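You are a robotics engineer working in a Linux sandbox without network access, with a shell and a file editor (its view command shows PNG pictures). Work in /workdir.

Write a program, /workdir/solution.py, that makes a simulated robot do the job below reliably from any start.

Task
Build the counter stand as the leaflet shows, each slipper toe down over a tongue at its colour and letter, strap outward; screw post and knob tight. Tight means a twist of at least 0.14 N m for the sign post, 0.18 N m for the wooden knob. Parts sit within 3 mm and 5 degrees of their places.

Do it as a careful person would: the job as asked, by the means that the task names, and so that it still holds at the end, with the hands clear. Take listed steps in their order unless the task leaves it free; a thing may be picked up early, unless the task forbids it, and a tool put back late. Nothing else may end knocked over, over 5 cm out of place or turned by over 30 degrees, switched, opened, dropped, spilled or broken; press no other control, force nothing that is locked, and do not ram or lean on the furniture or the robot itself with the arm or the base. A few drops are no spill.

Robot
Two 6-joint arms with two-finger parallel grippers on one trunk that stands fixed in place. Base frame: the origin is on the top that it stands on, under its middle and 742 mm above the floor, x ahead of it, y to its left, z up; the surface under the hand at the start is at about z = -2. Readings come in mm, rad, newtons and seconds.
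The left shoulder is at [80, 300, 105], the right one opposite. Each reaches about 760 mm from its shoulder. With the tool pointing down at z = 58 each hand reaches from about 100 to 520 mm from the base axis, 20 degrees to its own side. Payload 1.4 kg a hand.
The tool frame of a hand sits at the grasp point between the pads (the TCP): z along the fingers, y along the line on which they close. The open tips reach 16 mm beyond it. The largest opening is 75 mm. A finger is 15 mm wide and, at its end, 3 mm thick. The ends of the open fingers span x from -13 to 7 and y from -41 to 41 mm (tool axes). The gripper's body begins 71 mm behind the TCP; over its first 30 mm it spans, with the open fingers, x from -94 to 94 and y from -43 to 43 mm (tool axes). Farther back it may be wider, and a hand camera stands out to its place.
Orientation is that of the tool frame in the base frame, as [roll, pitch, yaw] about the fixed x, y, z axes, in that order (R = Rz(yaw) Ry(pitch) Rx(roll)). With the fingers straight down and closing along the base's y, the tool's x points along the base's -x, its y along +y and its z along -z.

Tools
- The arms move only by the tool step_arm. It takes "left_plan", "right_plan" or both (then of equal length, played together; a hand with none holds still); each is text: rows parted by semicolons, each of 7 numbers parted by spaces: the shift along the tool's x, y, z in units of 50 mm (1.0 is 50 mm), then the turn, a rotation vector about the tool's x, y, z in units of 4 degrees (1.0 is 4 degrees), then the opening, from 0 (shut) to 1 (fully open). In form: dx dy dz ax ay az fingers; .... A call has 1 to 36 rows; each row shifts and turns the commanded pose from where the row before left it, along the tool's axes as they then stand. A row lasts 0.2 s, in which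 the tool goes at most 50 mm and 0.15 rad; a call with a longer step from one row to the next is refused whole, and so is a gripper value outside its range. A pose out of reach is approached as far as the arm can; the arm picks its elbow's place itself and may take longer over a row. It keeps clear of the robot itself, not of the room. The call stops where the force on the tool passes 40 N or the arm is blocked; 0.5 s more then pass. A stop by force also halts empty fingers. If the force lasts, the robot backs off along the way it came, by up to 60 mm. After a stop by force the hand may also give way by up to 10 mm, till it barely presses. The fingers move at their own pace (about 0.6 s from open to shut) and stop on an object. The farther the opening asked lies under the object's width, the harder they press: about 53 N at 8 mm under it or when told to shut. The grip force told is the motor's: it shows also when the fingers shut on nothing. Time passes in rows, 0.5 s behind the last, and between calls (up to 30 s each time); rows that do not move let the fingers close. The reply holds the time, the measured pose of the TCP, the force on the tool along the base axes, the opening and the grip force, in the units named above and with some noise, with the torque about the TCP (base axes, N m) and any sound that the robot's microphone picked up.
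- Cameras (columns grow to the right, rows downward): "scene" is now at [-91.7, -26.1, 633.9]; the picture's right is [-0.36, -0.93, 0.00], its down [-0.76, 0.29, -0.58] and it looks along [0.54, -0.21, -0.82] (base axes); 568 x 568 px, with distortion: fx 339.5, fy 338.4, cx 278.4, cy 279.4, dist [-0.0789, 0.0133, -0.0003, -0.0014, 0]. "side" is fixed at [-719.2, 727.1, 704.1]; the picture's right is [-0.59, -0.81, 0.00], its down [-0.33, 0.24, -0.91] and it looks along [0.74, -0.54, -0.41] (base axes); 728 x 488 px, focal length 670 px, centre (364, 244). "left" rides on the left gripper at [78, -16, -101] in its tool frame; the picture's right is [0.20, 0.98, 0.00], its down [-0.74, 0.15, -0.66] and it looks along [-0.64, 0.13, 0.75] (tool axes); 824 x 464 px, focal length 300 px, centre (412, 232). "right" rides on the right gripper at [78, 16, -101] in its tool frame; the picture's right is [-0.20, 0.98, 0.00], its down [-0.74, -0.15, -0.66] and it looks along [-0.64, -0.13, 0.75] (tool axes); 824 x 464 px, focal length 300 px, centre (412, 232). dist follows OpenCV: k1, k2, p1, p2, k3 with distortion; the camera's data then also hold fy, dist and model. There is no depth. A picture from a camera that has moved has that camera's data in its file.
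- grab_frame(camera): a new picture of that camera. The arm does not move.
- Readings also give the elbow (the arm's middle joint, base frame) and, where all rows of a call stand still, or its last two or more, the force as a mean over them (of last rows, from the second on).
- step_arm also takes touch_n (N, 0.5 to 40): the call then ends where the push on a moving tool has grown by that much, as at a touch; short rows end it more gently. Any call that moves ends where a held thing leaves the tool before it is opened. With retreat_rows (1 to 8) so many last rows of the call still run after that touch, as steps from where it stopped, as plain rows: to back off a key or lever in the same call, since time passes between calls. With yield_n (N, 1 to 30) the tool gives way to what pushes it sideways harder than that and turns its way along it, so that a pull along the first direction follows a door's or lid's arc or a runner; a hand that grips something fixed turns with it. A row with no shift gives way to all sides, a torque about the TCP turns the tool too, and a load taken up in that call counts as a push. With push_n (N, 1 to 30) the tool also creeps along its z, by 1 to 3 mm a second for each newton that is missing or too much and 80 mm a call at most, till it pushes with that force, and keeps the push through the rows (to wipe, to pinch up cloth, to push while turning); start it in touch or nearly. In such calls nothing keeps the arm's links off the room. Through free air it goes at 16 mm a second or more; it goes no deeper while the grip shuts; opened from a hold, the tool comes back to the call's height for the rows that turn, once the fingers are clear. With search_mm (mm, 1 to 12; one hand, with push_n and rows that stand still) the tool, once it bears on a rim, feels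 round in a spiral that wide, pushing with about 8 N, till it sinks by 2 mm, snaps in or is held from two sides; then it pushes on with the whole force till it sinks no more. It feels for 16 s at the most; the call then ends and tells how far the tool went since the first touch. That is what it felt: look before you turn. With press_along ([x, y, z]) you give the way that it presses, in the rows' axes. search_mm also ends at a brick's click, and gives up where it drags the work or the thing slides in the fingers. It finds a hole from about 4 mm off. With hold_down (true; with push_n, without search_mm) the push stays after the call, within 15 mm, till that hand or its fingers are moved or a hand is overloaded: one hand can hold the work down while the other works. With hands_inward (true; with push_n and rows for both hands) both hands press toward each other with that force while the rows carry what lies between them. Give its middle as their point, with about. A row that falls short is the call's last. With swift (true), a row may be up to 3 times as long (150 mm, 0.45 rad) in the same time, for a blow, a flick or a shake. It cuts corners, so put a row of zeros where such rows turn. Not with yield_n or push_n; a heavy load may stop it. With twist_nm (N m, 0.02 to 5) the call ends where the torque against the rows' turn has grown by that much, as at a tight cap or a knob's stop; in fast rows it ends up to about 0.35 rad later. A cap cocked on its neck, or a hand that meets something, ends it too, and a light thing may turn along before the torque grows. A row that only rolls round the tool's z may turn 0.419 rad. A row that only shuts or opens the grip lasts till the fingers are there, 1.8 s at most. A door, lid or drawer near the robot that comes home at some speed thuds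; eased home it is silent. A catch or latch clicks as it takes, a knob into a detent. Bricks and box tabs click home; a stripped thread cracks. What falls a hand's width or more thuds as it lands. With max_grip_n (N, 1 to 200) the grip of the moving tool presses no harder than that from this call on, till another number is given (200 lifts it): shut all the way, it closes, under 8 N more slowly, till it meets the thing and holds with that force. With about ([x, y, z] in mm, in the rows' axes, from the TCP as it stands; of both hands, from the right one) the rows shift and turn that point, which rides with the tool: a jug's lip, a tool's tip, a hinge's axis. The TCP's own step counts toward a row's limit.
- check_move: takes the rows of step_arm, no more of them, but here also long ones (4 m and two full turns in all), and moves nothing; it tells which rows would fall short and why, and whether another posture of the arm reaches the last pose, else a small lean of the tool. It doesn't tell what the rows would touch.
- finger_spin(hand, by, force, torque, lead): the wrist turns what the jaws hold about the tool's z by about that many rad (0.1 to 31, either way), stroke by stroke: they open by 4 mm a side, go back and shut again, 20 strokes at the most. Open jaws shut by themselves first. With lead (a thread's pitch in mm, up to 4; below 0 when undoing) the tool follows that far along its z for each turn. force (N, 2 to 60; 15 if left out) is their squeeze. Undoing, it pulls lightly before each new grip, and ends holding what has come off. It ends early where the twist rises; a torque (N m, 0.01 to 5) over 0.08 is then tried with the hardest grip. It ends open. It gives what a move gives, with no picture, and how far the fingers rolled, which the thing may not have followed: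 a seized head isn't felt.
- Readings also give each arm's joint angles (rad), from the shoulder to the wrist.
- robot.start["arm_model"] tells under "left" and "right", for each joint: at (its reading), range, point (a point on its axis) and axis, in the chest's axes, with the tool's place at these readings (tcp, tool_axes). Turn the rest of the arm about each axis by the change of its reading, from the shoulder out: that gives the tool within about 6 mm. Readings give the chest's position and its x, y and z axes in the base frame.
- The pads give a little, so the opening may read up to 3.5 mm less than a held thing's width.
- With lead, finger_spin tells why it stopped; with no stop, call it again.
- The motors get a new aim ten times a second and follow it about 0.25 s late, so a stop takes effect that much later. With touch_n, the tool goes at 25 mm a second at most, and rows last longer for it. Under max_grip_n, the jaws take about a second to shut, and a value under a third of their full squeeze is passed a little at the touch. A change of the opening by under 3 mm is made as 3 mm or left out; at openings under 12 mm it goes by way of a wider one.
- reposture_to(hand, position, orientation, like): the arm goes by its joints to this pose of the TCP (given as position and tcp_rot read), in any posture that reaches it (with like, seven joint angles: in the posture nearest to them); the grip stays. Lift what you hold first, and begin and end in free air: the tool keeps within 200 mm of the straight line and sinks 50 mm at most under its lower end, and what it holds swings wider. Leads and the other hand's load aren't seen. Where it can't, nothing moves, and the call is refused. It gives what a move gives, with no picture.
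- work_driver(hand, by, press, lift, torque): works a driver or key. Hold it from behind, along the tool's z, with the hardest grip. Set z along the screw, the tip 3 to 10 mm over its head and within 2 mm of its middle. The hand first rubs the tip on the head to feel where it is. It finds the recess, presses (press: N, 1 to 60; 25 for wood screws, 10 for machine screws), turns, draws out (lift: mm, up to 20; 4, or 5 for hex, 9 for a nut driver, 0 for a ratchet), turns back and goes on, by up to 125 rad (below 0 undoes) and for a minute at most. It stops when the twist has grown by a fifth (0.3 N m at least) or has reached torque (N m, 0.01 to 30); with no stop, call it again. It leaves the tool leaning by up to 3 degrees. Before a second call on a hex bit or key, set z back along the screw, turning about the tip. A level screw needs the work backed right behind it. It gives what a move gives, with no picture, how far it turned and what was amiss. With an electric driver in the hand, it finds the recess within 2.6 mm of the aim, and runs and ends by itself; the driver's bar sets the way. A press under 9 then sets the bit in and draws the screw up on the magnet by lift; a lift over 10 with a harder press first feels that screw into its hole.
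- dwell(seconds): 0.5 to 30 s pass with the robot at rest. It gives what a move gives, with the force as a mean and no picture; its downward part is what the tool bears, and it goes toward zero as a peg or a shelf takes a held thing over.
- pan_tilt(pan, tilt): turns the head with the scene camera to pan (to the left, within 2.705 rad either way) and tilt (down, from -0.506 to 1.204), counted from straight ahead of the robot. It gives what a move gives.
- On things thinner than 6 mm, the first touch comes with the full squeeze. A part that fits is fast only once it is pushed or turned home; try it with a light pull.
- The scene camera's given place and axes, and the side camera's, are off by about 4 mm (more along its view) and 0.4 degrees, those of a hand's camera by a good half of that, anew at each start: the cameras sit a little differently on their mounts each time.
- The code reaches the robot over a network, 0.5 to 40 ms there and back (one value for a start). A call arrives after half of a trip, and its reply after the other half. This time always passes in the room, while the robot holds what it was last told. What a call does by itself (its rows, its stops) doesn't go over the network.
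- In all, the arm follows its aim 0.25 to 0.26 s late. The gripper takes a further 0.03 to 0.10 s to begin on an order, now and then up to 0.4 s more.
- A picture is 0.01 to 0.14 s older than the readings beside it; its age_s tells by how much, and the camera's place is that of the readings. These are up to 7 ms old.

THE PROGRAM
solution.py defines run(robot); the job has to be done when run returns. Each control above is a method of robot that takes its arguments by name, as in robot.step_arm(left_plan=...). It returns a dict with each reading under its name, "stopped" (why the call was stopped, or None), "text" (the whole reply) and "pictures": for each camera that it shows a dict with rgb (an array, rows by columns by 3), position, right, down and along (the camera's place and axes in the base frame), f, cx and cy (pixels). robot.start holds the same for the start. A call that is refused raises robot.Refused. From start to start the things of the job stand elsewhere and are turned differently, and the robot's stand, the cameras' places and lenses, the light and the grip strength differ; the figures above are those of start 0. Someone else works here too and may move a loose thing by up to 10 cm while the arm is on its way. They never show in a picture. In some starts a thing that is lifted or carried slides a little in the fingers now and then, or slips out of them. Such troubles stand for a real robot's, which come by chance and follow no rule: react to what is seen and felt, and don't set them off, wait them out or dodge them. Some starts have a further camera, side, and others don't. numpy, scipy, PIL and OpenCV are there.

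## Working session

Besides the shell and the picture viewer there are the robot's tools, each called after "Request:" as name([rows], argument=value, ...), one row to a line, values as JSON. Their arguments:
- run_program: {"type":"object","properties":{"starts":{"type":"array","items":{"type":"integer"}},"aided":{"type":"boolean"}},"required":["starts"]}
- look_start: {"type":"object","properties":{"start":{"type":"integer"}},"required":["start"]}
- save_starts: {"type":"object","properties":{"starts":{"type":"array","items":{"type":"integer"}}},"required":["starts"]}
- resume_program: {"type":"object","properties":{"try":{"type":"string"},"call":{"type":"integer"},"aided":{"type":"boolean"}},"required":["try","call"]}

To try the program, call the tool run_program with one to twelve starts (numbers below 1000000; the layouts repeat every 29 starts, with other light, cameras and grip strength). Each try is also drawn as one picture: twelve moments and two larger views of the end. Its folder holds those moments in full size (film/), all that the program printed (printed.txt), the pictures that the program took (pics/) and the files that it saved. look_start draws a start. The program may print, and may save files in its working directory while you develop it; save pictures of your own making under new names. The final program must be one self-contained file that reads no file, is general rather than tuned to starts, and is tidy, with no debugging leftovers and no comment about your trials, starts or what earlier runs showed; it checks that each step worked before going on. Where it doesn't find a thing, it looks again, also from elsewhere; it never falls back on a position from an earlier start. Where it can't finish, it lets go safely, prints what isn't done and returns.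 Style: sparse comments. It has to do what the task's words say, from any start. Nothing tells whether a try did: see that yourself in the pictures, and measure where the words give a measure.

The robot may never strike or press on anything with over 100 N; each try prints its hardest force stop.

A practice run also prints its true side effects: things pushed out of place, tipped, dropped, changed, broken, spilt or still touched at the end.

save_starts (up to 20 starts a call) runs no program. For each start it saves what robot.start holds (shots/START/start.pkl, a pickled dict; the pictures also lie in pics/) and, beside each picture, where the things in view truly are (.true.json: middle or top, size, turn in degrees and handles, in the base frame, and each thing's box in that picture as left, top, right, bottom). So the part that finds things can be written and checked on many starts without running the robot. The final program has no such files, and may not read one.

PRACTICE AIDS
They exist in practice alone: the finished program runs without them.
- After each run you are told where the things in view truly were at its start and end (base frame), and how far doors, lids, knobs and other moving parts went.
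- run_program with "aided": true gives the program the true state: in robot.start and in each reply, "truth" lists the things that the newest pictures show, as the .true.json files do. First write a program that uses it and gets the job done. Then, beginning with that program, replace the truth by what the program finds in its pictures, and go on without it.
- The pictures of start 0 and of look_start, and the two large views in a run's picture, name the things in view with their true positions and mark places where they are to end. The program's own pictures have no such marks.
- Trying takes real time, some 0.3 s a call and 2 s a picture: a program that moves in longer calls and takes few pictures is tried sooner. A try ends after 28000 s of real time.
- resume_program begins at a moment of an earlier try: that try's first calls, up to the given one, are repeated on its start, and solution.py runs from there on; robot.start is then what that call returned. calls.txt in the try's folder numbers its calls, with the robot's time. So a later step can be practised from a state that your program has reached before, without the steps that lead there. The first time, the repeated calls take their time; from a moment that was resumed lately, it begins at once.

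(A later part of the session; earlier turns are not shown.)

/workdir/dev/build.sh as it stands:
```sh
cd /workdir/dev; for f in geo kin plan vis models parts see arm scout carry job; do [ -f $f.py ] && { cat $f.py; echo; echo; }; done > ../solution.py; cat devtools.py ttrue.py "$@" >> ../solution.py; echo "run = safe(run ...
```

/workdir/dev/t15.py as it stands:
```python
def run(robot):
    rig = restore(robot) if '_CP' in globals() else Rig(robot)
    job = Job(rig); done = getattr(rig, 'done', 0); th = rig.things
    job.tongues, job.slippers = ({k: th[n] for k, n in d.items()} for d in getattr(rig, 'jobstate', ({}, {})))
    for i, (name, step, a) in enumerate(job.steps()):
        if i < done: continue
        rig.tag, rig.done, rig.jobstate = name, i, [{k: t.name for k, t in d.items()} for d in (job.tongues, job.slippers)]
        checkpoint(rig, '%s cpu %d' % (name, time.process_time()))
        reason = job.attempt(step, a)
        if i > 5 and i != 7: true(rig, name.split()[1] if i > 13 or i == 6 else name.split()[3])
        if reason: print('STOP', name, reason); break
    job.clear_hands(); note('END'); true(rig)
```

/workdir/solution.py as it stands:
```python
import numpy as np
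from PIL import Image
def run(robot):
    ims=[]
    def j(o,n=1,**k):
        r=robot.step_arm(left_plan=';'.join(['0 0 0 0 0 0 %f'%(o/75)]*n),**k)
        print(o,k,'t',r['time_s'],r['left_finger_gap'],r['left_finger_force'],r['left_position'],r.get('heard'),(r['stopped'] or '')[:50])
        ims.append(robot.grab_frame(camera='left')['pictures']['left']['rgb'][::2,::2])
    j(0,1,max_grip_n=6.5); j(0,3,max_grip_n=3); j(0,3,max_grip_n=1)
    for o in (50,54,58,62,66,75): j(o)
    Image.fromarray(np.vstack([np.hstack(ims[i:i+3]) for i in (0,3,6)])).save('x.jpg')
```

```bash
cd /workdir/dev; cat scout.py; cat f2.py fall.sh; sh build.sh t15.py; wc ../solution.py
```

```text
# Finding the things: roughly with the head's camera, then closely with a hand's.

class Scout:
    def __init__(self, rig):
        self.rig = rig

    def scene(self, pan, tilt=0.85):
        rig = self.rig
        rig.call("pan_tilt", pan=float(pan), tilt=float(tilt))
        pic = rig.robot.grab_frame(camera="scene")["pictures"]["scene"]
        view = View(pic)
        view.T = rig.head @ view.told
        view.arm, view.balls = None, tuple(map(np.concatenate, zip(*(arm.balls() for arm in rig.arms))))
        rig.record(view, pic, None)  # DEV
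        return view

    def level(self, thing, p):
        rig, rack = self.rig, self.rig.things["rack"]
        on_rack = not rack.seats and rack.T is not None and (np.abs(at(inv(rack.T), p)[:2]) < [25, 115]).all()
        return rig.floor + BASE_H * (np.hypot(*at(inv(rig.cal.base()), p)[:2]) < BASE_R) + 22 * (on_rack and thing is not rack)

    def evidence(self, view, thing):
        """For each pixel, how much it speaks for or against the thing; other things and the robot tell nothing."""
        rig, known = self.rig, view.hidden.astype(np.uint8)
        others = [t for t in rig.things.values() if t.T is not None and not t.lost and t is not thing]
        hulls = [at(t.place, P) for t in others if t not in thing.seats for _, P in t.pieces[:3]]
        hulls += [at(rig.cal.base(), patch(k, 94, 118, 24, 5)[0]) for k in range(6) if thing.colour in (PLACES[k][0], "wood")]
        for C in (at(inv(view.T), P) for P in hulls):
            view.hide(C, 2, known)
        C, radii = at(inv(view.T), view.balls[0]), view.balls[1]
        for uv, c, r in zip(view.pixels(C), C, radii):
            if c[2] > 60 and np.abs(uv).max() < 2000:
                cv2.circle(known, uv.astype(int).tolist(), int(view.f[0] * r / c[2]), 1, -1)
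        spots = view.on_level(np.mgrid[0:view.w:8, 0:view.h:8].T, rig.floor + 20)
        near = np.min([np.linalg.norm(spots - arm.chain.foot, axis=1) for arm in rig.arms], 0) < 800 + 1.6 * thing.points[:, 2].max()
        near = cv2.resize(near.reshape(-(-view.h // 8), -1).astype(np.float32), (view.w, view.h))
        return np.where(known, 0, 2 * view.map(thing.colour) * near - 1).astype(np.float32)

    def seek(self, thing, view, around=None):
        """The best fit of the thing anywhere in the picture, or within around of its last place; None if it isn't there."""
        evidence, tried, fits = self.evidence(view, thing), [], []
        if around:
            uv = view.project(at(thing.T, thing.middle) + corners([-1] * 3, [1] * 3) * (around + np.ptp(thing.points, axis=0).max() / 2))
            (u0, v0), (u1, v1) = np.clip([uv.min(0), uv.max(0)], 0, 9999).astype(int)
            window, evidence = evidence[v0:v1, u0:u1], np.minimum(evidence, 0)
            evidence[v0:v1, u0:u1] = window
        taken = [at(t.T, t.middle) for t in self.loose() if t.colour == thing.colour and t.rough and not t.lost and t is not thing]
        spread = [8, 8, 6, 10, 10, 8] if thing.fallen else [6, 6, 1, 0.1, 0.1, 8]
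        for _, T in guesses(view, thing, evidence, thing.rests if thing.fallen else thing.rests[:1], lambda p: self.level(thing, p)):
            middle = at(T, thing.middle)
            if around and np.linalg.norm(middle - at(thing.T, thing.middle)) > around or any(np.linalg.norm(middle - p) < 55 for p in taken):
                continue
            if len(tried) < (12 if thing.fallen else 4) and all(far > 20 or turn > 0.6 for far, turn in (apart(T, S) for S in tried)):
                tried.append(T)
                fit = self.rig.fit(thing, view, T, variance(spread, thing.level_axes(T)), 8 if view.arm else 3)
                fit.value = agreement(view, thing, fit.T, evidence)[0] * fit.share
                fits.append(fit)
        note("  seek", thing.name, *("%.2f/%.2f" % (f.value, f.share) for f in fits))
        return max((fit for fit in fits if fit.share > 0.55 and fit.value > 0.18), key=lambda fit: fit.value, default=None)

    def put(self, thing, T):
        thing.T, thing.lost = T, False
        for tongue, seat in thing.seats.items():
            tongue.T, tongue.lost = T @ seat, False
        if isinstance(thing, Post) and not thing.fallen:
            self.rig.fixed["block"] = [drum(T, 36, -14, 0)]

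    def locate(self, thing, views, around=None):
        fits = [(fit, view) for view in views for fit in [self.seek(thing, view, around)] if fit]
        if fits:
            fit, view = max(fits, key=lambda f: f[0].value)
            self.put(thing, fit.T)
            thing.rough = not view.arm or fit.value < 0.4 or np.linalg.norm(at(fit.T, thing.middle) - view.T[:3, 3]) > 430
            if not thing.rough:
                self.study(thing, view)
        return bool(fits)

    def study(self, thing, view):
        """What only shows from close by: a slipper's foot, the lean of each tongue, the top of a fallen sign."""
        rig = self.rig
        if isinstance(thing, Slipper) and not thing.fallen:
            fits = {}
            for foot in "RL":
                thing.wear(foot)
                fits[foot] = rig.fit(thing, view, thing.T, variance([3, 3, 1.5, 0.3, 0.3, 3]))
            thing.rightness += fits["R"].sharp - fits["L"].sharp
            thing.wear("R" if thing.rightness > 0 else "L")
            thing.T = rig.fit(thing, view, thing.T, variance([3, 3, 0.5, 0.1, 0.1, 3])).T
            note("foot", thing.name, fits["R"].sharp, fits["L"].sharp, thing.T[:3, 3], view.T[:3, 3] - thing.T[:3, 3])
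        for tongue, seat in thing.seats.items():
            upright = thing.T @ pose(p=[0, 40 * np.floor(seat[1, 3] / 40) + 20, 5])
            fits = [rig.fit(tongue, view, upright @ pose(rx(lean * DEG), [0, 0.15 * lean, 0]), variance([0.5, 1.2, 0.3, 0.7, 0.2, 0.3]), 4)
                    for lean in (-3, 0, 3)]
            tongue.T = max(fits, key=lambda fit: fit.met).T
            note("lean", tongue.name, *(fit.share for fit in fits), untwist(inv(upright) @ tongue.T) * [1, 1, 1, 57, 57, 57])
        if thing.seats:
            thing.fill({tongue: inv(thing.T) @ tongue.T for tongue in thing.seats})
        if isinstance(thing, Sign) and thing.fallen:
            eye = at(inv(thing.T), view.T[:3, 3])
            P = np.mgrid[-38:39:2, 0:1, 28:40:2].reshape(3, -1).T + [0, 10 * np.sign(eye[1]), 0]
            poses = [thing.T, thing.T @ pose(ry(np.pi), 50 * UP)]
            pink = [sample(view.hsv[..., 1], view.project(at(T, P))[None]).mean() for T in poses]
            thing.T, thing.rough = poses[np.argmin(pink)], abs(unit(eye)[1]) < 0.35 or np.ptp(pink) < 0.02
            note("sign text", *pink)

    def views_of(self, thing, count=4, near=210, facing=None):
        """Pictures of the thing from a free hand, each from another side."""
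        rig, used, steep = self.rig, [], 0.92 if isinstance(thing, Slipper) and not thing.mounted else 0.7
        points, middle = at(thing.T, corners(thing.points.min(0), thing.points.max(0))), at(thing.T, thing.middle)
        inner, names = at(thing.T, thing.points[::len(thing.points) // 24 + 1]), [t.name for t in (thing, *thing.seats)]
        for _ in range(count):
            options = []
            for arm in (arm for arm in rig.arms if not arm.held):
                q, C = (a[:400] for a in arm.viewpoints(points, near, 400, 22, 85, count=20000))
                clear = arm.space(alone=not arm.other.held).clearance(q, 32) > 31 if len(q) else []
                q, eyes = q[clear], C[clear, :3, 3]
                far = np.linalg.norm(middle - eyes, axis=1)
                rays = (middle - eyes) / far[:, None]
                cost = far / 150 + np.abs(rays[:, 2] + steep) * 3 + travel(q, arm.q) / 1500
                cost += [4 * (1 - rig.visible(eye, inner, arm.other.balls(), names, thing.colour).mean()) for eye in eyes]
                cost += sum(3 * np.maximum(rays @ ray, 0) ** 4 for ray in used) + (0 if facing is None else 4 * np.abs(rays @ facing))
                options.append((cost.min(initial=99), arm, q, cost))
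            for _, arm, q, cost in sorted(options, key=lambda o: o[0]):
                if len(q):
                    self.give_way(arm, q[cost.argmin()], 45)
                if arm.take_best(q, cost, 30):
                    view = arm.look()
                    rig.sight_base(view)
                    view.T = arm.camera()
                    used.append(unit(middle - view.T[:3, 3]))
                    yield view
                    break

    def give_way(self, arm, postures, gap):
        if not arm.other.held and ball_gaps(*arm.balls(postures), *arm.other.balls()).min() < gap:
            arm.other.park()

    def loose(self):
        rack = self.rig.things["rack"]
        return [t for t in self.rig.things.values() if not (t.mounted or t.hand or t in rack.seats or isinstance(t, Leaflet))]

    def inspect(self, thing, around=130):
        for view in self.views_of(thing, 3, facing=thing.T[:3, 1] if thing.seats else None):
            for other in self.loose():
                if other.rough and other is not thing and isinstance(other, (Sign, Post, Knob)) and not other.lost:
                    if view.arm.frames(at(other.T, other.points)):
                        self.locate(other, [view], 40)
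            leaflet = self.rig.things["leaflet"]
            if leaflet.rough and np.linalg.norm(leaflet.T[:3, 3] - view.T[:3, 3]) < 450:
                fit = self.rig.fit(leaflet, view, leaflet.T, variance([6, 6, 0.5, 0.1, 0.3, 1.5]), 10)
                note("leaflet", fit.met, fit.share, fit.x)
                if fit.met > 80 and fit.share > 0.5:
                    leaflet.T, leaflet.rough = fit.T, False
            if self.locate(thing, [view], around) and not thing.rough:
                if thing.fallen:
                    self.measure(thing, [4, 4, 4, 6, 6, 6], pose(p=thing.middle), [view])
                return True
        thing.rough = thing.lost
        return False

    def measure(self, thing, spread, pivot=np.eye(4), views=(), count=1):
        """Settle the pose of a thing at rest by pictures from several sides."""
        self.rig.loosen(thing, spread, pivot)
        seen = sum(self.rig.sight(thing, view).ok for view in views)
        for view in self.views_of(thing, count + 2, 170):
            seen += self.rig.sight(thing, view).ok
            if seen >= count + len(views):
                break
        return seen > 0

    def overview(self):
        """Pictures of the whole table, with the free arms swung out of the way."""
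        arms = [arm for arm in self.rig.arms if not arm.held]
        for arm in arms:
            arm.park()
            arm.follow([arm.q, np.array([-2.4 * arm.chain.side, 0.45, 0.75, 1.45, 0, 0])])
        views = [self.scene(pan) for pan in (0.8, 0, -0.8)]
        for arm in arms:
            arm.follow([arm.q, arm.parked()])
        return views

    def glance(self, thing):
        """See with the head's camera whether something has been moved, and if so look at it closely."""
        view = self.scene(np.clip(heading(thing.T[:3, 3] + self.rig.cal.base()[:3, 3]), -0.8, 0.8))
        moved = []
        for other in self.loose():
            fit = not other.lost and not other.fallen and self.seek(other, view, 140)
            if fit and fit.value > 0.3:
                middle = at(fit.T, other.middle)
                if min(np.linalg.norm(middle - p) for p in [at(other.T, other.middle), *other.glimpses]) > 30:
                    note("MOVED", other.name, fit.T[:3, 3] - other.T[:3, 3])
                    other.glimpses.append(middle)
                    self.put(other, fit.T)
                    other.rough = True
                    moved.append(other)
        for other in moved:
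            self.make_sure(other)
        return bool(moved)

    def find(self, thing):
        """Look where it was last known, then over the whole table with the head, then all over it with the hands."""
        thing.lost = True
        if thing.T is not None and self.inspect(thing, 250):
            return
        if thing.T is not None and self.locate(thing, self.overview()) and self.inspect(thing):
            return
        spots = np.array([[x, y, self.rig.floor] for x in (100, 400) for y in (-540, -320, -100, 100, 320, 540)])
        last = thing.T[:3, 3] if thing.T is not None else [0, 700 * np.sign(self.rig.cal.base()[1, 3]), 0]
        for spot in sorted(spots, key=lambda p: np.linalg.norm(p - last)):
            thing.T, thing.lost = pose(p=spot) @ thing.rests[-1], True
            if self.locate(thing, list(self.views_of(thing, 1, 360))) and self.inspect(thing):
                return
        thing.T, thing.lost = None, True
        raise Trouble("the %s is nowhere to be seen" % thing.name)

    def survey(self):
        rig = self.rig
        for arm in rig.arms:
            arm.fold()
        views = self.overview()
        if not self.find_stand(views) and not self.find_stand([self.scene(pan, 0.7) for pan in (0.3, -0.3)]):
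            raise Trouble("the base is nowhere to be seen")
        for thing in self.loose():
            thing.lost = not self.locate(thing, views)
        ends = np.vstack([at(T, corners(-half, half)) for group in rig.solids().values() for T, half, _ in group])
        rig.fixed["bounds"] = [box(pose(p=[ends[:, 0].max() + 150, 0, 400]), [100, 1200, 600])]
        for s in (1, -1):
            edge = max((s * ends[:, 1]).max(), 350)
            rig.fixed["bounds"] += [box(pose(p=[400, s * (edge + far), 0]), [800, 300, high]) for far, high in ((470, 120), (700, 900))]
        for arm in rig.arms[::-1]:
            arm.other.park()
            for gap in (75, 0):
                arm.jaws(gap)
                arm.fit_mount()
            before = rig.cal.base()
            rig.calibrate(arm, 6)
            change = rig.cal.base() @ inv(before)
            rig.head = change @ rig.head
            for thing in self.loose() + [rig.things["leaflet"]]:
                if thing.T is not None:
                    self.put(thing, change @ thing.T)
        for thing in self.loose():
            self.make_sure(thing)
        feet = [at(t.T, t.points) for t in self.loose()] + [at(rig.cal.base(), ring(BASE_R, 0, 12)[0]), corners([20, -345, 0], [100, 345, 0])]
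        rig.table = ConvexHull(np.vstack(feet)[:, :2]).equations

    def make_sure(self, thing):
        if thing.lost or thing.rough and not self.inspect(thing):
            self.find(thing)

    def find_stand(self, views):
        rig, plane, turns = self.rig, pose(p=[400, 0, BASE_H - 3]), np.arange(0, 360, 6) * DEG
        _, T, view = max(((*seek_base(view, plane, 400, turns, 4), view) for view in views), key=lambda f: f[0])
        fit = Fit(base_outline([]), view, T, variance([6, 6, 2, 0.3, 0.3, 4]), 3)
        if fit.share < 0.5:
            return False
        rig.cal.set_base(fit.T, [8, 8, 4, 0.03])
        value, T = max((seek_leaflet(view, rig.floor, rig.rng) for view in views), key=lambda f: f[0])
        note("stand", fit.share, "leaflet", value, T[:3, 3], heading(T[:3, 0]))
        if value > 0.18:
            rig.things["leaflet"].T, rig.things["leaflet"].rough = T, True
        return True
from lib import *
from lay import truth
import sys
class R0:
    Refused=Exception
def setup(s):
    r=R0(); r.start=pickle.load(open(f'/workdir/shots/{s}/start.pkl','rb')); rig=Rig(r); tr=truth(s); th=rig.things
    b=tget(tr,'base')[0]; rig.cal.set_base(shifted(tpose(b),[0,0,8]),[1]*4)
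    def P(t): return shifted(tpose(t),[0,0,-t['size'][2]/2])
    job=Job(rig)
    for k,(c,f) in enumerate(PLACES):
        o=th['%s slipper %d'%(c,k%2+1)]; o.wear(f); job.slippers[k]=o
        for t in tget(tr,c+(' left' if f=='L' else ' right')): o.T=P(t)
    for n,key in (('post','post'),('sign','stand sign'),('knob','knob')):
        for t in tget(tr,key): job.put(th[n],P(t))
    ts=tget(tr,'tongue'); job.put(th['rack'],pose(rz(ts[0]['yaw']*DEG),np.mean([t['centre'] for t in ts],0)-66*UP))
    v=View(r.start['pictures']['scene']); val,T=seek_leaflet(v,rig.floor,rig.rng)
    if val>.18: th['leaflet'].T=T
    rig.table=ConvexHull(np.vstack([at(t.T, t.points) for t in job.loose() if t.T is not None] + [at(rig.cal.base(), ring(BASE_R, 0, 12)[0]), corners([20, -345, 0], [100, 345, 0])])[:,:2]).equations
    for a in rig.arms: a.reading=a.parked(); a.chain.lo=a.chain.lo+.03; a.chain.hi=a.chain.hi-.03
    return rig,job,len(ts),val
def route(job,o,goals):
    if o.T is None: o.T=goals[0].T; return '?'
    rig=job.rig; total,ways=job.pick_costs(o,goals); k,g=np.unravel_index(total.argmin(),total.shape)
    def end(s,goal=goals[0]):
        if o.hand: o.hand.held=None
        o.hand=None; o.T=goal.T; return s
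    if np.isinf(total[k,g]):
        pk=min(price(a,o,o.T@o.grasps,o.widths,o.lift)[0].min() for a in rig.arms); pl=np.min(job.values(o,goals,0))
        return end('NO(%.1f,%.1f)'%(pk,pl))
    if total[k,g]>MAKESHIFT: return end('SHIFT%d'%total[k,g]+('' if np.min(job.values(o,goals,0))<20 else 'NOPLACE'))
    arm=rig.arms[k]; s=''
    for _ in range(4):
        o.hand,arm.held,o.grip,o.width=arm,o,inv(o.grasps[g]),o.widths[g]; s+=arm.name[0]+('' if o.costs[g]<.35 and o.width!=18.4 else '[%d]'%o.width); arm.gap=o.width
        cost,_=job.place_costs(arm,o,inv(o.grip)[None],np.array([o.width]),goals); limit=cost.min()
        if limit>=6:
            total=job.sharing(o,inv(o.grip),o.width)+job.values(o,goals,1)[rig.arms.index(arm.other)]; best=(limit+1,None,None)
            for h in np.argsort(total)[:40]:
                if total[h]+1.5<best[0]: best=min([best]+[(total[h]+c,h,q) for c,q in job.meetings(o,o.grasps[h])],key=lambda b:b[0])
            if best[1] is not None: arm.held=None; arm=arm.other; g=best[1]; continue
        goal=goals[int(cost.argmin())]
        return end(s+('%.0f'%limit if np.isfinite(limit) else 'STUCK')+('^%d'%(114-goal.rise) if isinstance(o,Slipper) and goal.rise<114 else '')+('t' if isinstance(o,Sign) and goal.cost else ''),goals[0] if not isinstance(o,Tongue) else goal)
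    return end(s+'LOOP')
if __name__=='__main__':
  for s in map(int,sys.argv[1:]):
    rig,job,nt,val=setup(s); th=rig.things; out=[]; rack=th['rack']; t0=time.time()
    for k in sorted(range(6),key=lambda k:-job.stand(k,82)[0,3]):
        goals=[job.goal(job.stand(k,SLOT_R,-17,turn),38) for turn in (90,-90)]
        o=min(rack.seats,key=lambda t:job.pick_costs(t,goals)[0].min()); out.append(route(job,o,goals)); rack.fill({t:T for t,T in rack.seats.items() if t is not o}); o.T=shifted(o.T,-5*UP)
    out.append('|'); upright=pose(axes([1,0,0],-UP))
    for k in sorted(range(6), key=lambda k: ((k // 2 + 1) % 3, -job.stand(k, SLOT_R)[0, 3])):
        out.append(route(job,job.slippers[k],[job.goal(job.stand(k,62,82+e)@upright,114-e,c) for e,c in ((0,0),(15,1.5),(30,3),(45,4.5))]))
    out.append('|')
    def screw(o,home,height):
        w=job.wrench(o,job.stand(z=home+1),height); return '%d'%((w[2]-w[3])/DEG)
    for n,a in (('post',(0,174)),('sign',0),('knob',(240,24))):
        p=job.prospect(th[n],th[n].T,[th[n].costs]*2) if th[n].T is not None else 0
        out.append(('!%d'%p)*int(p>20)+route(job,th[n],job.goals(th[n]))+('/'+screw(th[n],*a) if a else ''))
    print(s,rig.cal.base()[:2,3].round(),nt,'%.2f'%val,' '.join(out),'%ds'%(time.time()-t0),flush=True)
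export OMP_NUM_THREADS=1 OPENBLAS_NUM_THREADS=1; (timeout 550 python3 f2.py 0 1 2 3 4 5 6 7 8 9 10 11 41 13 14 > /tmp/fa.txt 2>&1 &  timeout 550 python3 f2.py 15 16 17 18 19 20 21 22 23 24 25 26 27 28 > /tmp/fb.txt 2>&1; wait); cat /tmp/fa.txt /tmp/fb.txt | sed 's/\] 6 [^|]*|/]/'
  2687  17118 133332 ../solution.py
```

Request:
run_program(starts=[2,4,6,9,18,3], aided=true)

```text
start 2: the program ran to its end; ended at 1895 s after 1013 calls; force stops 0; side effects: none; picture: runs/026_start2/film.png
truly, at the start (base frame, mm): stand base middle [406.0, -135.0, 16.0], turned -87.0 degrees; small orange right-foot slipper middle [540.0, -382.0, 20.0], turned 4.0 degrees; small orange left-foot slipper middle [450.0, 229.0, 20.0], turned -169.0 degrees; small purple right-foot slipper middle [265.0, 215.0, 20.0], turned -176.0 degrees; small purple left-foot slipper middle [491.0, -584.0, 20.0], turned 124.0 degrees; small teal right-foot slipper middle [326.0, -597.0, 20.0], turned -173.0 degrees; small teal left-foot slipper middle [361.0, 216.0, 20.0], turned -173.0 degrees; wooden tongue middle [196.0, 70.0, 62.0], turned -95.0 degrees; wooden tongue middle [230.0, 68.0, 62.0], turned -95.0 degrees; wooden tongue middle [270.0, 64.0, 62.0], turned -95.0 degrees; wooden tongue middle [316.0, 61.0, 62.0], turned -95.0 degrees; wooden tongue middle [356.0, 57.0, 62.0], turned -95.0 degrees; wooden tongue middle [390.0, 55.0, 62.0], turned -95.0 degrees; stand sign middle [129.0, -178.0, 21.0], turned 100.0 degrees; sign post middle [648.0, -261.0, 135.0], turned -114.0 degrees; wooden knob middle [207.0, -378.0, 10.0], turned -111.0 degrees
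truly, at the end (base frame, mm): stand base middle [406.0, -135.0, 16.0], turned -87.0 degrees; small orange right-foot slipper middle [329.0, -87.0, 102.0], turned 69.0 degrees; small orange left-foot slipper middle [334.0, -196.0, 100.0], turned 116.0 degrees; small purple right-foot slipper middle [403.0, -230.0, 101.0], turned -176.0 degrees; small purple left-foot slipper middle [494.0, -166.0, 101.0], turned -121.0 degrees; small teal right-foot slipper middle [489.0, -90.0, 102.0], turned -54.0 degrees; small teal left-foot slipper middle [390.0, -42.0, 100.0], turned -4.0 degrees; wooden tongue middle [331.0, -96.0, 63.0], turned -117.0 degrees; wooden tongue middle [337.0, -184.0, 64.0], turned -57.0 degrees; wooden tongue middle [477.0, -89.0, 63.0], turned -57.0 degrees; wooden tongue middle [483.0, -171.0, 64.0], turned -117.0 degrees; wooden tongue middle [398.0, -50.0, 64.0], turned -177.0 degrees; wooden tongue middle [410.0, -220.0, 63.0], turned -177.0 degrees; stand sign middle [406.0, -135.0, 239.0], turned -88.0 degrees; sign post middle [406.0, -135.0, 150.0], turned -38.0 degrees; wooden knob middle [406.0, -135.0, 278.0], turned -93.0 degrees

start 4: the program ran to its end; ended at 1733 s after 1037 calls; force stops 0; side effects: stand post is still touched; picture: runs/026_start4/film.png
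truly, at the start (base frame, mm): stand base middle [360.0, -126.0, 13.0], turned -92.0 degrees; small orange right-foot slipper middle [369.0, -488.0, 17.0], turned -166.0 degrees; small orange left-foot slipper middle [479.0, 260.0, 17.0], turned -179.0 degrees; small purple right-foot slipper middle [260.0, 289.0, 17.0], turned -146.0 degrees; small purple left-foot slipper middle [550.0, -400.0, 17.0], turned -45.0 degrees; small teal right-foot slipper middle [199.0, -435.0, 17.0], turned -92.0 degrees; small teal left-foot slipper middle [387.0, 245.0, 17.0], turned 176.0 degrees; wooden tongue middle [265.0, 78.0, 59.0], turned -87.0 degrees; wooden tongue middle [299.0, 80.0, 59.0], turned -87.0 degrees; wooden tongue middle [339.0, 82.0, 59.0], turned -87.0 degrees; wooden tongue middle [385.0, 84.0, 59.0], turned -87.0 degrees; wooden tongue middle [425.0, 86.0, 59.0], turned -87.0 degrees; wooden tongue middle [459.0, 88.0, 59.0], turned -87.0 degrees; stand sign middle [162.0, -142.0, 18.0], turned -37.0 degrees; sign post middle [593.0, -221.0, 132.0], turned -122.0 degrees; wooden knob middle [390.0, -292.0, 7.0], turned 161.0 degrees
truly, at the end (base frame, mm): stand base middle [360.0, -126.0, 13.0], turned -92.0 degrees; small orange right-foot slipper middle [285.0, -68.0, 98.0], turned 57.0 degrees; small orange left-foot slipper middle [283.0, -182.0, 98.0], turned 116.0 degrees; small purple right-foot slipper middle [348.0, -214.0, 101.0], turned 180.0 degrees; small purple left-foot slipper middle [445.0, -165.0, 99.0], turned -127.0 degrees; small teal right-foot slipper middle [449.0, -90.0, 99.0], turned -61.0 degrees; small teal left-foot slipper middle [350.0, -31.0, 97.0], turned -1.0 degrees; wooden tongue middle [360.0, -41.0, 61.0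], turned 178.0 degrees; wooden tongue middle [356.0, -209.0, 60.0], turned 179.0 degrees; wooden tongue middle [434.0, -169.0, 61.0], turned -122.0 degrees; wooden tongue middle [436.0, -88.0, 60.0], turned -62.0 degrees; wooden tongue middle [289.0, -80.0, 60.0], turned -122.0 degrees; wooden tongue middle [287.0, -169.0, 61.0], turned -62.0 degrees; stand sign middle [162.0, -142.0, 18.0], turned -37.0 degrees; sign post middle [361.0, -126.0, 159.0], turned -30.0 degrees; wooden knob middle [390.0, -292.0, 7.0], turned 161.0 degrees
STOP the post the post does not go onto its pin

start 6: the program ran to its end; ended at 1888 s after 998 calls; force stops 0; side effects: none; picture: runs/026_start6/film.png
truly, at the start (base frame, mm): stand base middle [376.0, 105.0, 20.0], turned -90.0 degrees; small orange right-foot slipper middle [366.0, -208.0, 24.0], turned 2.0 degrees; small orange left-foot slipper middle [490.0, 437.0, 24.0], turned -176.0 degrees; small purple right-foot slipper middle [194.0, 447.0, 24.0], turned 89.0 degrees; small purple left-foot slipper middle [509.0, -249.0, 24.0], turned -13.0 degrees; small teal right-foot slipper middle [90.0, -116.0, 24.0], turned -83.0 degrees; small teal left-foot slipper middle [350.0, 491.0, 24.0], turned 169.0 degrees; wooden tongue middle [283.0, 288.0, 66.0], turned -90.0 degrees; wooden tongue middle [317.0, 287.0, 66.0], turned -90.0 degrees; wooden tongue middle [357.0, 287.0, 66.0], turned -90.0 degrees; wooden tongue middle [403.0, 287.0, 66.0], turned -90.0 degrees; wooden tongue middle [443.0, 287.0, 66.0], turned -90.0 degrees; wooden tongue middle [477.0, 286.0, 66.0], turned -90.0 degrees; stand sign middle [612.0, -95.0, 25.0], turned -109.0 degrees; sign post middle [581.0, 29.0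, 139.0], turned -117.0 degrees; wooden knob middle [181.0, -25.0, 14.0], turned 99.0 degrees
truly, at the end (base frame, mm): stand base middle [376.0, 105.0, 20.0], turned -90.0 degrees; small orange right-foot slipper middle [306.0, 162.0, 105.0], turned 64.0 degrees; small orange left-foot slipper middle [301.0, 48.0, 104.0], turned 113.0 degrees; small purple right-foot slipper middle [388.0, 10.0, 105.0], turned -179.0 degrees; small purple left-foot slipper middle [462.0, 69.0, 104.0], turned -128.0 degrees; small teal right-foot slipper middle [455.0, 159.0, 105.0], turned -59.0 degrees; small teal left-foot slipper middle [386.0, 200.0, 105.0], turned -1.0 degrees; wooden tongue middle [451.0, 65.0, 68.0], turned -120.0 degrees; wooden tongue middle [377.0, 190.0, 67.0], turned 180.0 degrees; wooden tongue middle [450.0, 147.0, 67.0], turned -60.0 degrees; wooden tongue middle [378.0, 20.0, 67.0], turned 180.0 degrees; wooden tongue middle [305.0, 150.0, 68.0], turned -120.0 degrees; wooden tongue middle [304.0, 60.0, 68.0], turned -60.0 degrees; stand sign middle [375.0, 106.0, 243.0], turned -93.0 degrees; sign post middle [376.0, 105.0, 153.0], turned -75.0 degrees; wooden knob middle [376.0, 105.0, 282.0], turned 103.0 degrees

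start 9: the program ran to its end; ended at 1615 s after 836 calls; force stops 0; side effects: none; picture: runs/026_start9/film.png
truly, at the start (base frame, mm): stand base middle [400.0, 150.0, 20.0], turned -6.0 degrees; small orange right-foot slipper middle [317.0, -100.0, 24.0], turned -6.0 degrees; small orange left-foot slipper middle [526.0, 629.0, 24.0], turned 175.0 degrees; small purple right-foot slipper middle [306.0, 643.0, 24.0], turned -20.0 degrees; small purple left-foot slipper middle [526.0, -219.0, 24.0], turned 19.0 degrees; small teal right-foot slipper middle [141.0, -118.0, 24.0], turned 101.0 degrees; small teal left-foot slipper middle [409.0, 548.0, 24.0], turned -177.0 degrees; wooden tongue middle [309.0, 399.0, 66.0], turned -110.0 degrees; wooden tongue middle [341.0, 388.0, 66.0], turned -110.0 degrees; wooden tongue middle [378.0, 374.0, 66.0], turned -110.0 degrees; wooden tongue middle [422.0, 359.0, 66.0], turned -110.0 degrees; wooden tongue middle [459.0, 345.0, 66.0], turned -110.0 degrees; wooden tongue middle [491.0, 333.0, 66.0], turned -110.0 degrees; stand sign middle [178.0, 65.0, 25.0], turned -23.0 degrees; sign post middle [579.0, 23.0, 140.0], turned -57.0 degrees; wooden knob middle [190.0, 180.0, 14.0], turned 129.0 degrees
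truly, at the end (base frame, mm): stand base middle [400.0, 150.0, 20.0], turned -6.0 degrees; small orange right-foot slipper middle [335.0, 81.0, 104.0], turned 150.0 degrees; small orange left-foot slipper middle [450.0, 69.0, 104.0], turned -157.0 degrees; small purple right-foot slipper middle [493.0, 133.0, 105.0], turned -91.0 degrees; small purple left-foot slipper middle [465.0, 221.0, 106.0], turned -37.0 degrees; small teal right-foot slipper middle [373.0, 241.0, 104.0], turned 30.0 degrees; small teal left-foot slipper middle [307.0, 172.0, 105.0], turned 83.0 degrees; wooden tongue middle [485.0, 141.0, 67.0], turned -96.0 degrees; wooden tongue middle [452.0, 218.0, 68.0], turned 144.0 degrees; wooden tongue middle [438.0, 74.0, 68.0], turned -156.0 degrees; wooden tongue middle [369.0, 229.0, 68.0], turned -156.0 degrees; wooden tongue middle [316.0, 161.0, 68.0], turned -96.0 degrees; wooden tongue middle [348.0, 83.0, 68.0], turned -36.0 degrees; stand sign middle [400.0, 151.0, 243.0], turned -6.0 degrees; sign post middle [400.0, 150.0, 154.0], turned 9.0 degrees; wooden knob middle [400.0, 150.0, 282.0], turned -167.0 degrees

start 18: the program ran to its end; ended at 2181 s after 1170 calls; force stops 0; side effects: none; picture: runs/026_start18/film.png
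truly, at the start (base frame, mm): stand base middle [375.0, 205.0, 14.0], turned -98.0 degrees; small orange right-foot slipper middle [368.0, -142.0, 18.0], turned 6.0 degrees; small orange left-foot slipper middle [492.0, 510.0, 18.0], turned -178.0 degrees; small purple right-foot slipper middle [136.0, 597.0, 18.0], turned 3.0 degrees; small purple left-foot slipper middle [578.0, -195.0, 18.0], turned 92.0 degrees; small teal right-foot slipper middle [258.0, -113.0, 18.0], turned 1.0 degrees; small teal left-foot slipper middle [398.0, 581.0, 18.0], turned -180.0 degrees; wooden tongue middle [196.0, 446.0, 60.0], turned -100.0 degrees; wooden tongue middle [229.0, 440.0, 60.0], turned -100.0 degrees; wooden tongue middle [269.0, 433.0, 60.0], turned -100.0 degrees; wooden tongue middle [314.0, 425.0, 60.0], turned -100.0 degrees; wooden tongue middle [354.0, 418.0, 60.0], turned -100.0 degrees; wooden tongue middle [387.0, 412.0, 60.0], turned -100.0 degrees; stand sign middle [276.0, 16.0, 19.0], turned -177.0 degrees; sign post middle [580.0, 118.0, 133.0], turned -128.0 degrees; wooden knob middle [131.0, 55.0, 8.0], turned -2.0 degrees
truly, at the end (base frame, mm): stand base middle [375.0, 205.0, 14.0], turned -99.0 degrees; small orange right-foot slipper middle [309.0, 273.0, 98.0], turned 59.0 degrees; small orange left-foot slipper middle [297.0, 164.0, 101.0], turned 108.0 degrees; small purple right-foot slipper middle [349.0, 114.0, 98.0], turned 179.0 degrees; small purple left-foot slipper middle [456.0, 156.0, 98.0], turned -135.0 degrees; small teal right-foot slipper middle [461.0, 230.0, 101.0], turned -65.0 degrees; small teal left-foot slipper middle [382.0, 299.0, 99.0], turned -14.0 degrees; wooden tongue middle [300.0, 174.0, 61.0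], turned -69.0 degrees; wooden tongue middle [310.0, 261.0, 62.0], turned -129.0 degrees; wooden tongue middle [453.0, 235.0, 61.0], turned -69.0 degrees; wooden tongue middle [443.0, 155.0, 62.0], turned -128.0 degrees; wooden tongue middle [359.0, 122.0, 62.0], turned 171.0 degrees; wooden tongue middle [387.0, 289.0, 61.0], turned 171.0 degrees; stand sign middle [375.0, 205.0, 237.0], turned 78.0 degrees; sign post middle [375.0, 205.0, 147.0], turned -106.0 degrees; wooden knob middle [375.0, 205.0, 276.0], turned 104.0 degrees

start 3: the program ran to its end; ended at 1717 s after 891 calls; force stops 0; side effects: none; picture: runs/026_start3/film.png
truly, at the start (base frame, mm): stand base middle [366.0, -195.0, 13.0], turned 89.0 degrees; small orange right-foot slipper middle [363.0, -592.0, 17.0], turned 13.0 degrees; small orange left-foot slipper middle [423.0, 191.0, 17.0], turned -173.0 degrees; small purple right-foot slipper middle [177.0, 185.0, 17.0], turned 176.0 degrees; small purple left-foot slipper middle [581.0, -572.0, 17.0], turned 176.0 degrees; small teal right-foot slipper middle [116.0, -543.0, 17.0], turned -122.0 degrees; small teal left-foot slipper middle [311.0, 170.0, 17.0], turned -163.0 degrees; wooden tongue middle [151.0, -21.0, 59.0], turned -79.0 degrees; wooden tongue middle [184.0, -14.0, 59.0], turned -79.0 degrees; wooden tongue middle [223.0, -6.0, 59.0], turned -79.0 degrees; wooden tongue middle [268.0, 3.0, 59.0], turned -79.0 degrees; wooden tongue middle [308.0, 11.0, 59.0], turned -79.0 degrees; wooden tongue middle [341.0, 18.0, 59.0], turned -79.0 degrees; stand sign middle [343.0, -424.0, 18.0], turned -25.0 degrees; sign post middle [479.0, -396.0, 132.0], turned -80.0 degrees; wooden knob middle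 [554.0, -371.0, 7.0], turned 130.0 degrees
truly, at the end (base frame, mm): stand base middle [366.0, -195.0, 13.0], turned 89.0 degrees; small orange right-foot slipper middle [442.0, -252.0, 98.0], turned -121.0 degrees; small orange left-foot slipper middle [445.0, -141.0, 98.0], turned -63.0 degrees; small purple right-foot slipper middle [380.0, -101.0, 97.0], turned 0.0 degrees; small purple left-foot slipper middle [285.0, -146.0, 99.0], turned 58.0 degrees; small teal right-foot slipper middle [278.0, -229.0, 97.0], turned 123.0 degrees; small teal left-foot slipper middle [376.0, -289.0, 97.0], turned 171.0 degrees; wooden tongue middle [371.0, -110.0, 61.0], turned 179.0 degrees; wooden tongue middle [368.0, -280.0, 61.0], turned 179.0 degrees; wooden tongue middle [438.0, -240.0, 60.0], turned -121.0 degrees; wooden tongue middle [440.0, -153.0, 60.0], turned -61.0 degrees; wooden tongue middle [290.0, -232.0, 61.0], turned -61.0 degrees; wooden tongue middle [294.0, -150.0, 60.0], turned -121.0 degrees; stand sign middle [367.0, -195.0, 236.0], turned 87.0 degrees; sign post middle [366.0, -195.0, 147.0], turned -15.0 degrees; wooden knob middle [366.0, -195.0, 275.0], turned 134.0 degrees
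```

View /workdir/runs/026_start9/film.png

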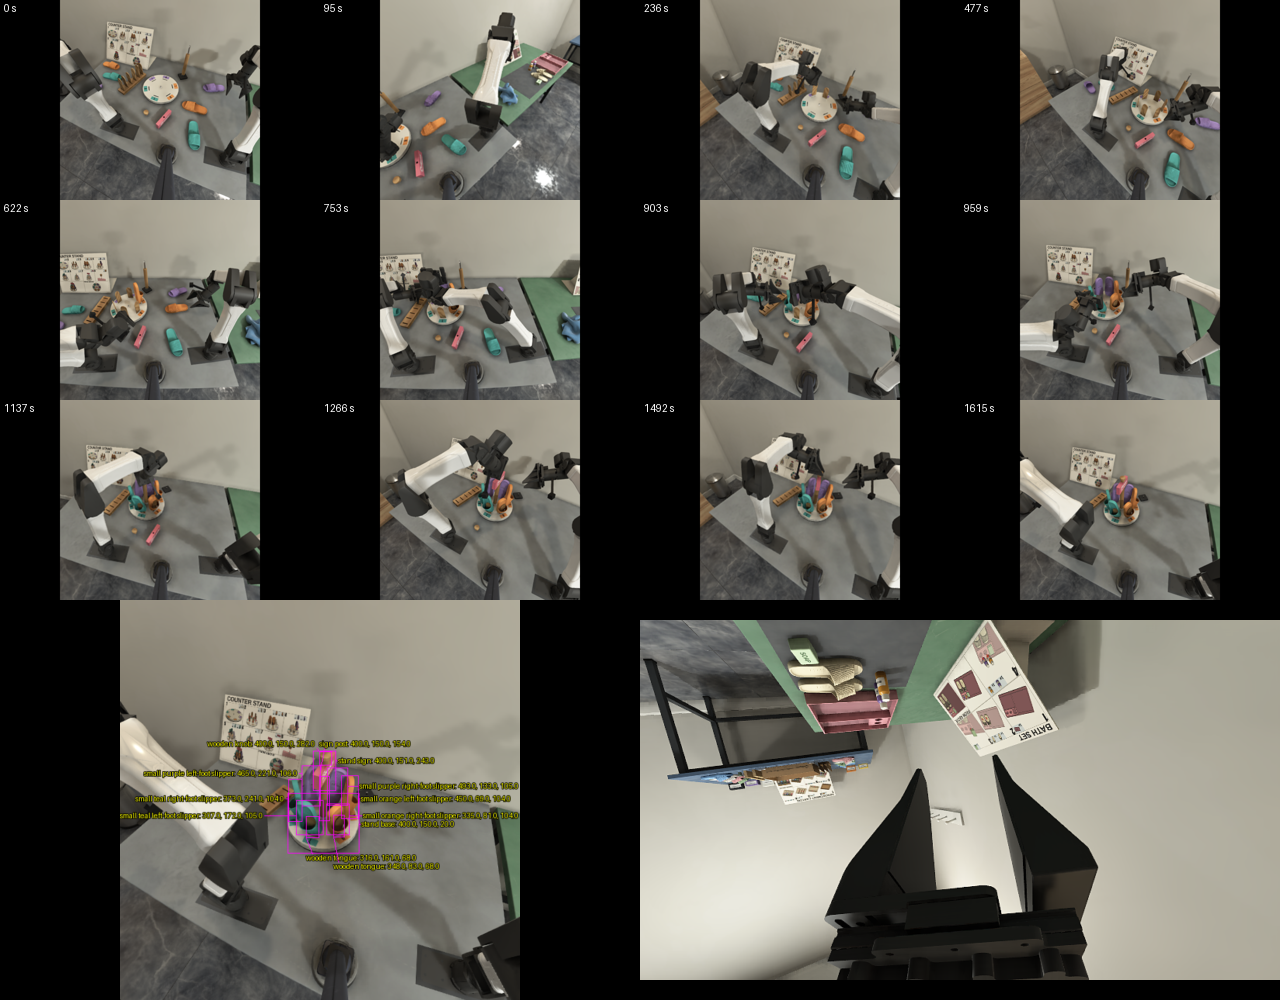

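```bash
cd /workdir/dev; for s in 2 4 6 9 18 3; do echo == $s; grep -h "TROUBLE\|DESYNC\|MOVED\|PUT DOWN\|DRAG" ../runs/026_start$s/log.txt | cut -c1-120; sed -n '/END/,$p' ../runs/026_start$s/log.txt | grep "TRUE.*slipper" | cut -c19-; done
```

```text
== 2
 571.9 TROUBLE the orange slipper 2 slipped out of the fingers
 597.7 DESYNC left [-76.3 -11.0 3.1 -7.5 78.1 -13.0] 6.54 0.03
1342.7 TROUBLE the sign is not in the hand as expected
1354.9 TROUBLE the sign is not in the hand as expected
1354.9 PUT DOWN sign [344.0 -462.4 -1.7] 0 0.79
1364.6 DESYNC right [2.3 -26.3 -19.1 -25.0 -61.4 -10.9] 9.76 0.05
1462.4 DESYNC left [-8.8 9.6 -65.9 46.9 14.0 24.4] 14.03 0.03
1539.6 TROUBLE the sign is not square to its place
orange right-foot slipper 4 [90.4 -7.8 78.0] yaw 6.00 tilt 93
orange left-foot slipper 5 [93.6 11.9 76.0] yaw -7.00 tilt 95
purple right-foot slipper 0 [94.7 -8.0 77.0] yaw 1.00 tilt 97
purple left-foot slipper 1 [92.5 12.3 77.0] yaw -4.00 tilt 94
teal right-foot slipper 2 [94.1 -7.5 78.0] yaw 3.00 tilt 97
teal left-foot slipper 3 [93.7 11.1 76.0] yaw -7.00 tilt 96
== 4
  86.8 DESYNC left [5.9 -30.4 34.8 -20.3 -11.2 -7.4] 4.31 0.01
 373.9 MOVED rack [93.9 5.2 0.3]
 758.5 DESYNC right [-16.7 -1.3 12.7 -41.0 5.9 26.3] 4.87 0.02
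1200.8 TROUBLE the post does not go onto its pin
1401.9 TROUBLE the post does not go onto its pin
1401.9 TROUBLE no room to put the post down
1563.5 TROUBLE the post does not go onto its pin
1563.5 TROUBLE no room to put the post down
1724.7 TROUBLE the post does not go onto its pin
orange right-foot slipper 4 [94.3 -9.4 77.0] yaw -1.00 tilt 97
orange left-foot slipper 5 [94.3 13.3 77.0] yaw -2.00 tilt 96
purple right-foot slipper 0 [88.4 -8.9 80.0] yaw 2.00 tilt 90
purple left-foot slipper 1 [92.8 12.0 78.0] yaw -5.00 tilt 94
teal right-foot slipper 2 [95.5 -10.0 78.0] yaw 1.00 tilt 96
teal left-foot slipper 3 [94.6 13.3 76.0] yaw 1.00 tilt 97
== 6
  62.2 DESYNC right [2.7 6.6 -26.4 5.5 -6.7 -11.6] 5.15 0.02
 417.2 MOVED sign [61.5 29.5 1.0]
 425.4 DESYNC right [-4.9 0.7 -29.4 3.7 6.9 7.0] 5.87 0.01
 798.9 DESYNC left [-0.5 -21.3 31.8 1.2 15.3 3.5] 5.20 0.01
 936.7 DESYNC right [51.9 10.9 -5.6 15.1 -50.4 11.3] 5.26 0.03
1339.7 DESYNC right [-14.6 -29.7 46.7 -39.3 -2.6 -12.4] 5.99 0.01
1403.0 MOVED rack [37.0 -0.5 1.0]
1409.6 MOVED rack [32.5 -0.3 -0.2]
1415.6 DESYNC left [2.1 -23.7 35.7 -24.2 9.5 -14.9] 4.72 0.01
1568.2 TROUBLE the knob does not get tight
1886.3 DESYNC right [19.9 5.8 21.0 -25.5 14.9 9.5] 4.45 0.01
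orange right-foot slipper 4 [89.1 -14.4 77.0] yaw 4.00 tilt 91
orange left-foot slipper 5 [93.5 11.9 76.0] yaw -7.00 tilt 95
purple right-foot slipper 0 [95.0 12.0 77.0] yaw 1.00 tilt 98
purple left-foot slipper 1 [92.5 11.8 76.0] yaw -8.00 tilt 94
teal right-foot slipper 2 [95.4 7.3 77.0] yaw 1.00 tilt 97
teal left-foot slipper 3 [95.0 -10.0 77.0] yaw -1.00 tilt 97
== 9
  53.0 DESYNC right [-3.9 -2.7 -29.2 6.1 11.4 11.5] 6.51 0.02
 594.8 TROUBLE the orange slipper 1 is not in the hand as expected
 596.1 TROUBLE the orange slipper 1 is not in the hand as expected
 596.1 PUT DOWN orange slipper 1 [358.5 -203.4 1.7] 0 1.03
 878.1 DESYNC left [-15.4 -18.6 8.9 -56.6 18.7 -58.3] 5.86 0.02
1403.2 DESYNC left [3.9 -17.1 34.1 -55.0 -8.4 42.4] 4.08 0.01
1538.0 DESYNC left [5.3 -21.8 43.9 -69.1 -8.7 55.0] 4.16 0.01
1613.2 DESYNC right [-51.7 -0.8 -10.3 -19.1 65.6 -13.8] 2.71 0.02
orange right-foot slipper 4 [94.0 -12.0 76.0] yaw 6.00 tilt 95
orange left-foot slipper 5 [94.3 12.7 76.0] yaw -1.00 tilt 96
purple right-foot slipper 0 [94.3 -7.2 77.0] yaw 5.00 tilt 97
purple left-foot slipper 1 [95.6 -10.9 78.0] yaw -1.00 tilt 96
teal right-foot slipper 2 [94.1 -12.3 76.0] yaw 6.00 tilt 95
teal left-foot slipper 3 [94.8 -12.2 77.0] yaw -1.00 tilt 98
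== 18
 597.0 TROUBLE the orange slipper 1 does not go over its tongue
 672.6 DESYNC right [19.4 -8.5 30.3 -19.7 -15.3 15.3] 6.28 0.02
1329.2 TROUBLE the post does not go onto its pin
1590.1 DESYNC right [4.9 -23.1 34.5 -18.8 -21.3 -3.4] 5.85 0.02
1658.4 DESYNC left [-3.8 -19.6 5.4 -31.4 -3.7 -25.9] 5.18 0.03
1999.7 DESYNC left [11.1 -24.1 46.5 -45.7 -16.1 22.0] 4.25 0.00
2128.9 DESYNC right [7.8 -32.8 17.0 4.3 -2.1 10.0] 5.60 0.01
orange right-foot slipper 4 [94.1 -11.3 76.0] yaw 8.00 tilt 95
orange left-foot slipper 5 [87.5 10.3 79.0] yaw -3.00 tilt 90
purple right-foot slipper 0 [93.9 -11.4 76.0] yaw 8.00 tilt 95
purple left-foot slipper 1 [93.8 12.9 76.0] yaw -6.00 tilt 95
teal right-foot slipper 2 [89.2 -7.5 79.0] yaw 4.00 tilt 91
teal left-foot slipper 3 [93.9 7.8 77.0] yaw -5.00 tilt 96
== 3
 472.2 DESYNC left [3.4 -36.1 -10.0 15.8 14.6 -13.6] 4.74 0.01
 768.7 DRAG purple slipper 1 right 16.35 [-81.8 -12.5 -0.0] [0.72 0.50 -0.47] [593.6 -554.4 -5.3] [541.2 -558.4 -5.3] -1
 780.7 DESYNC right [-4.6 -27.4 43.0 -23.3 -8.7 2.5] 7.64 0.02
 790.7 MOVED purple slipper 1 [53.7 5.7 -0.9]
 795.3 DRAG purple slipper 1 right 16.77 [-86.9 -17.4 -0.0] [0.58 0.32 -0.75] [593.4 -556.1 -5.6] [537.6 -563.6 -5.6] -1
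1339.8 DESYNC left [1.4 -27.1 -30.0 155.3 2.2 126.5] 6.68 0.02
orange right-foot slipper 4 [94.5 -9.7 77.0] yaw 0.00 tilt 98
orange left-foot slipper 5 [95.3 8.9 77.0] yaw -2.00 tilt 97
purple right-foot slipper 0 [94.2 -12.4 76.0] yaw 1.00 tilt 97
purple left-foot slipper 1 [94.7 -0.3 78.0] yaw -1.00 tilt 98
teal right-foot slipper 2 [93.5 -12.9 76.0] yaw 4.00 tilt 95
teal left-foot slipper 3 [93.8 11.6 76.0] yaw -8.00 tilt 95
```

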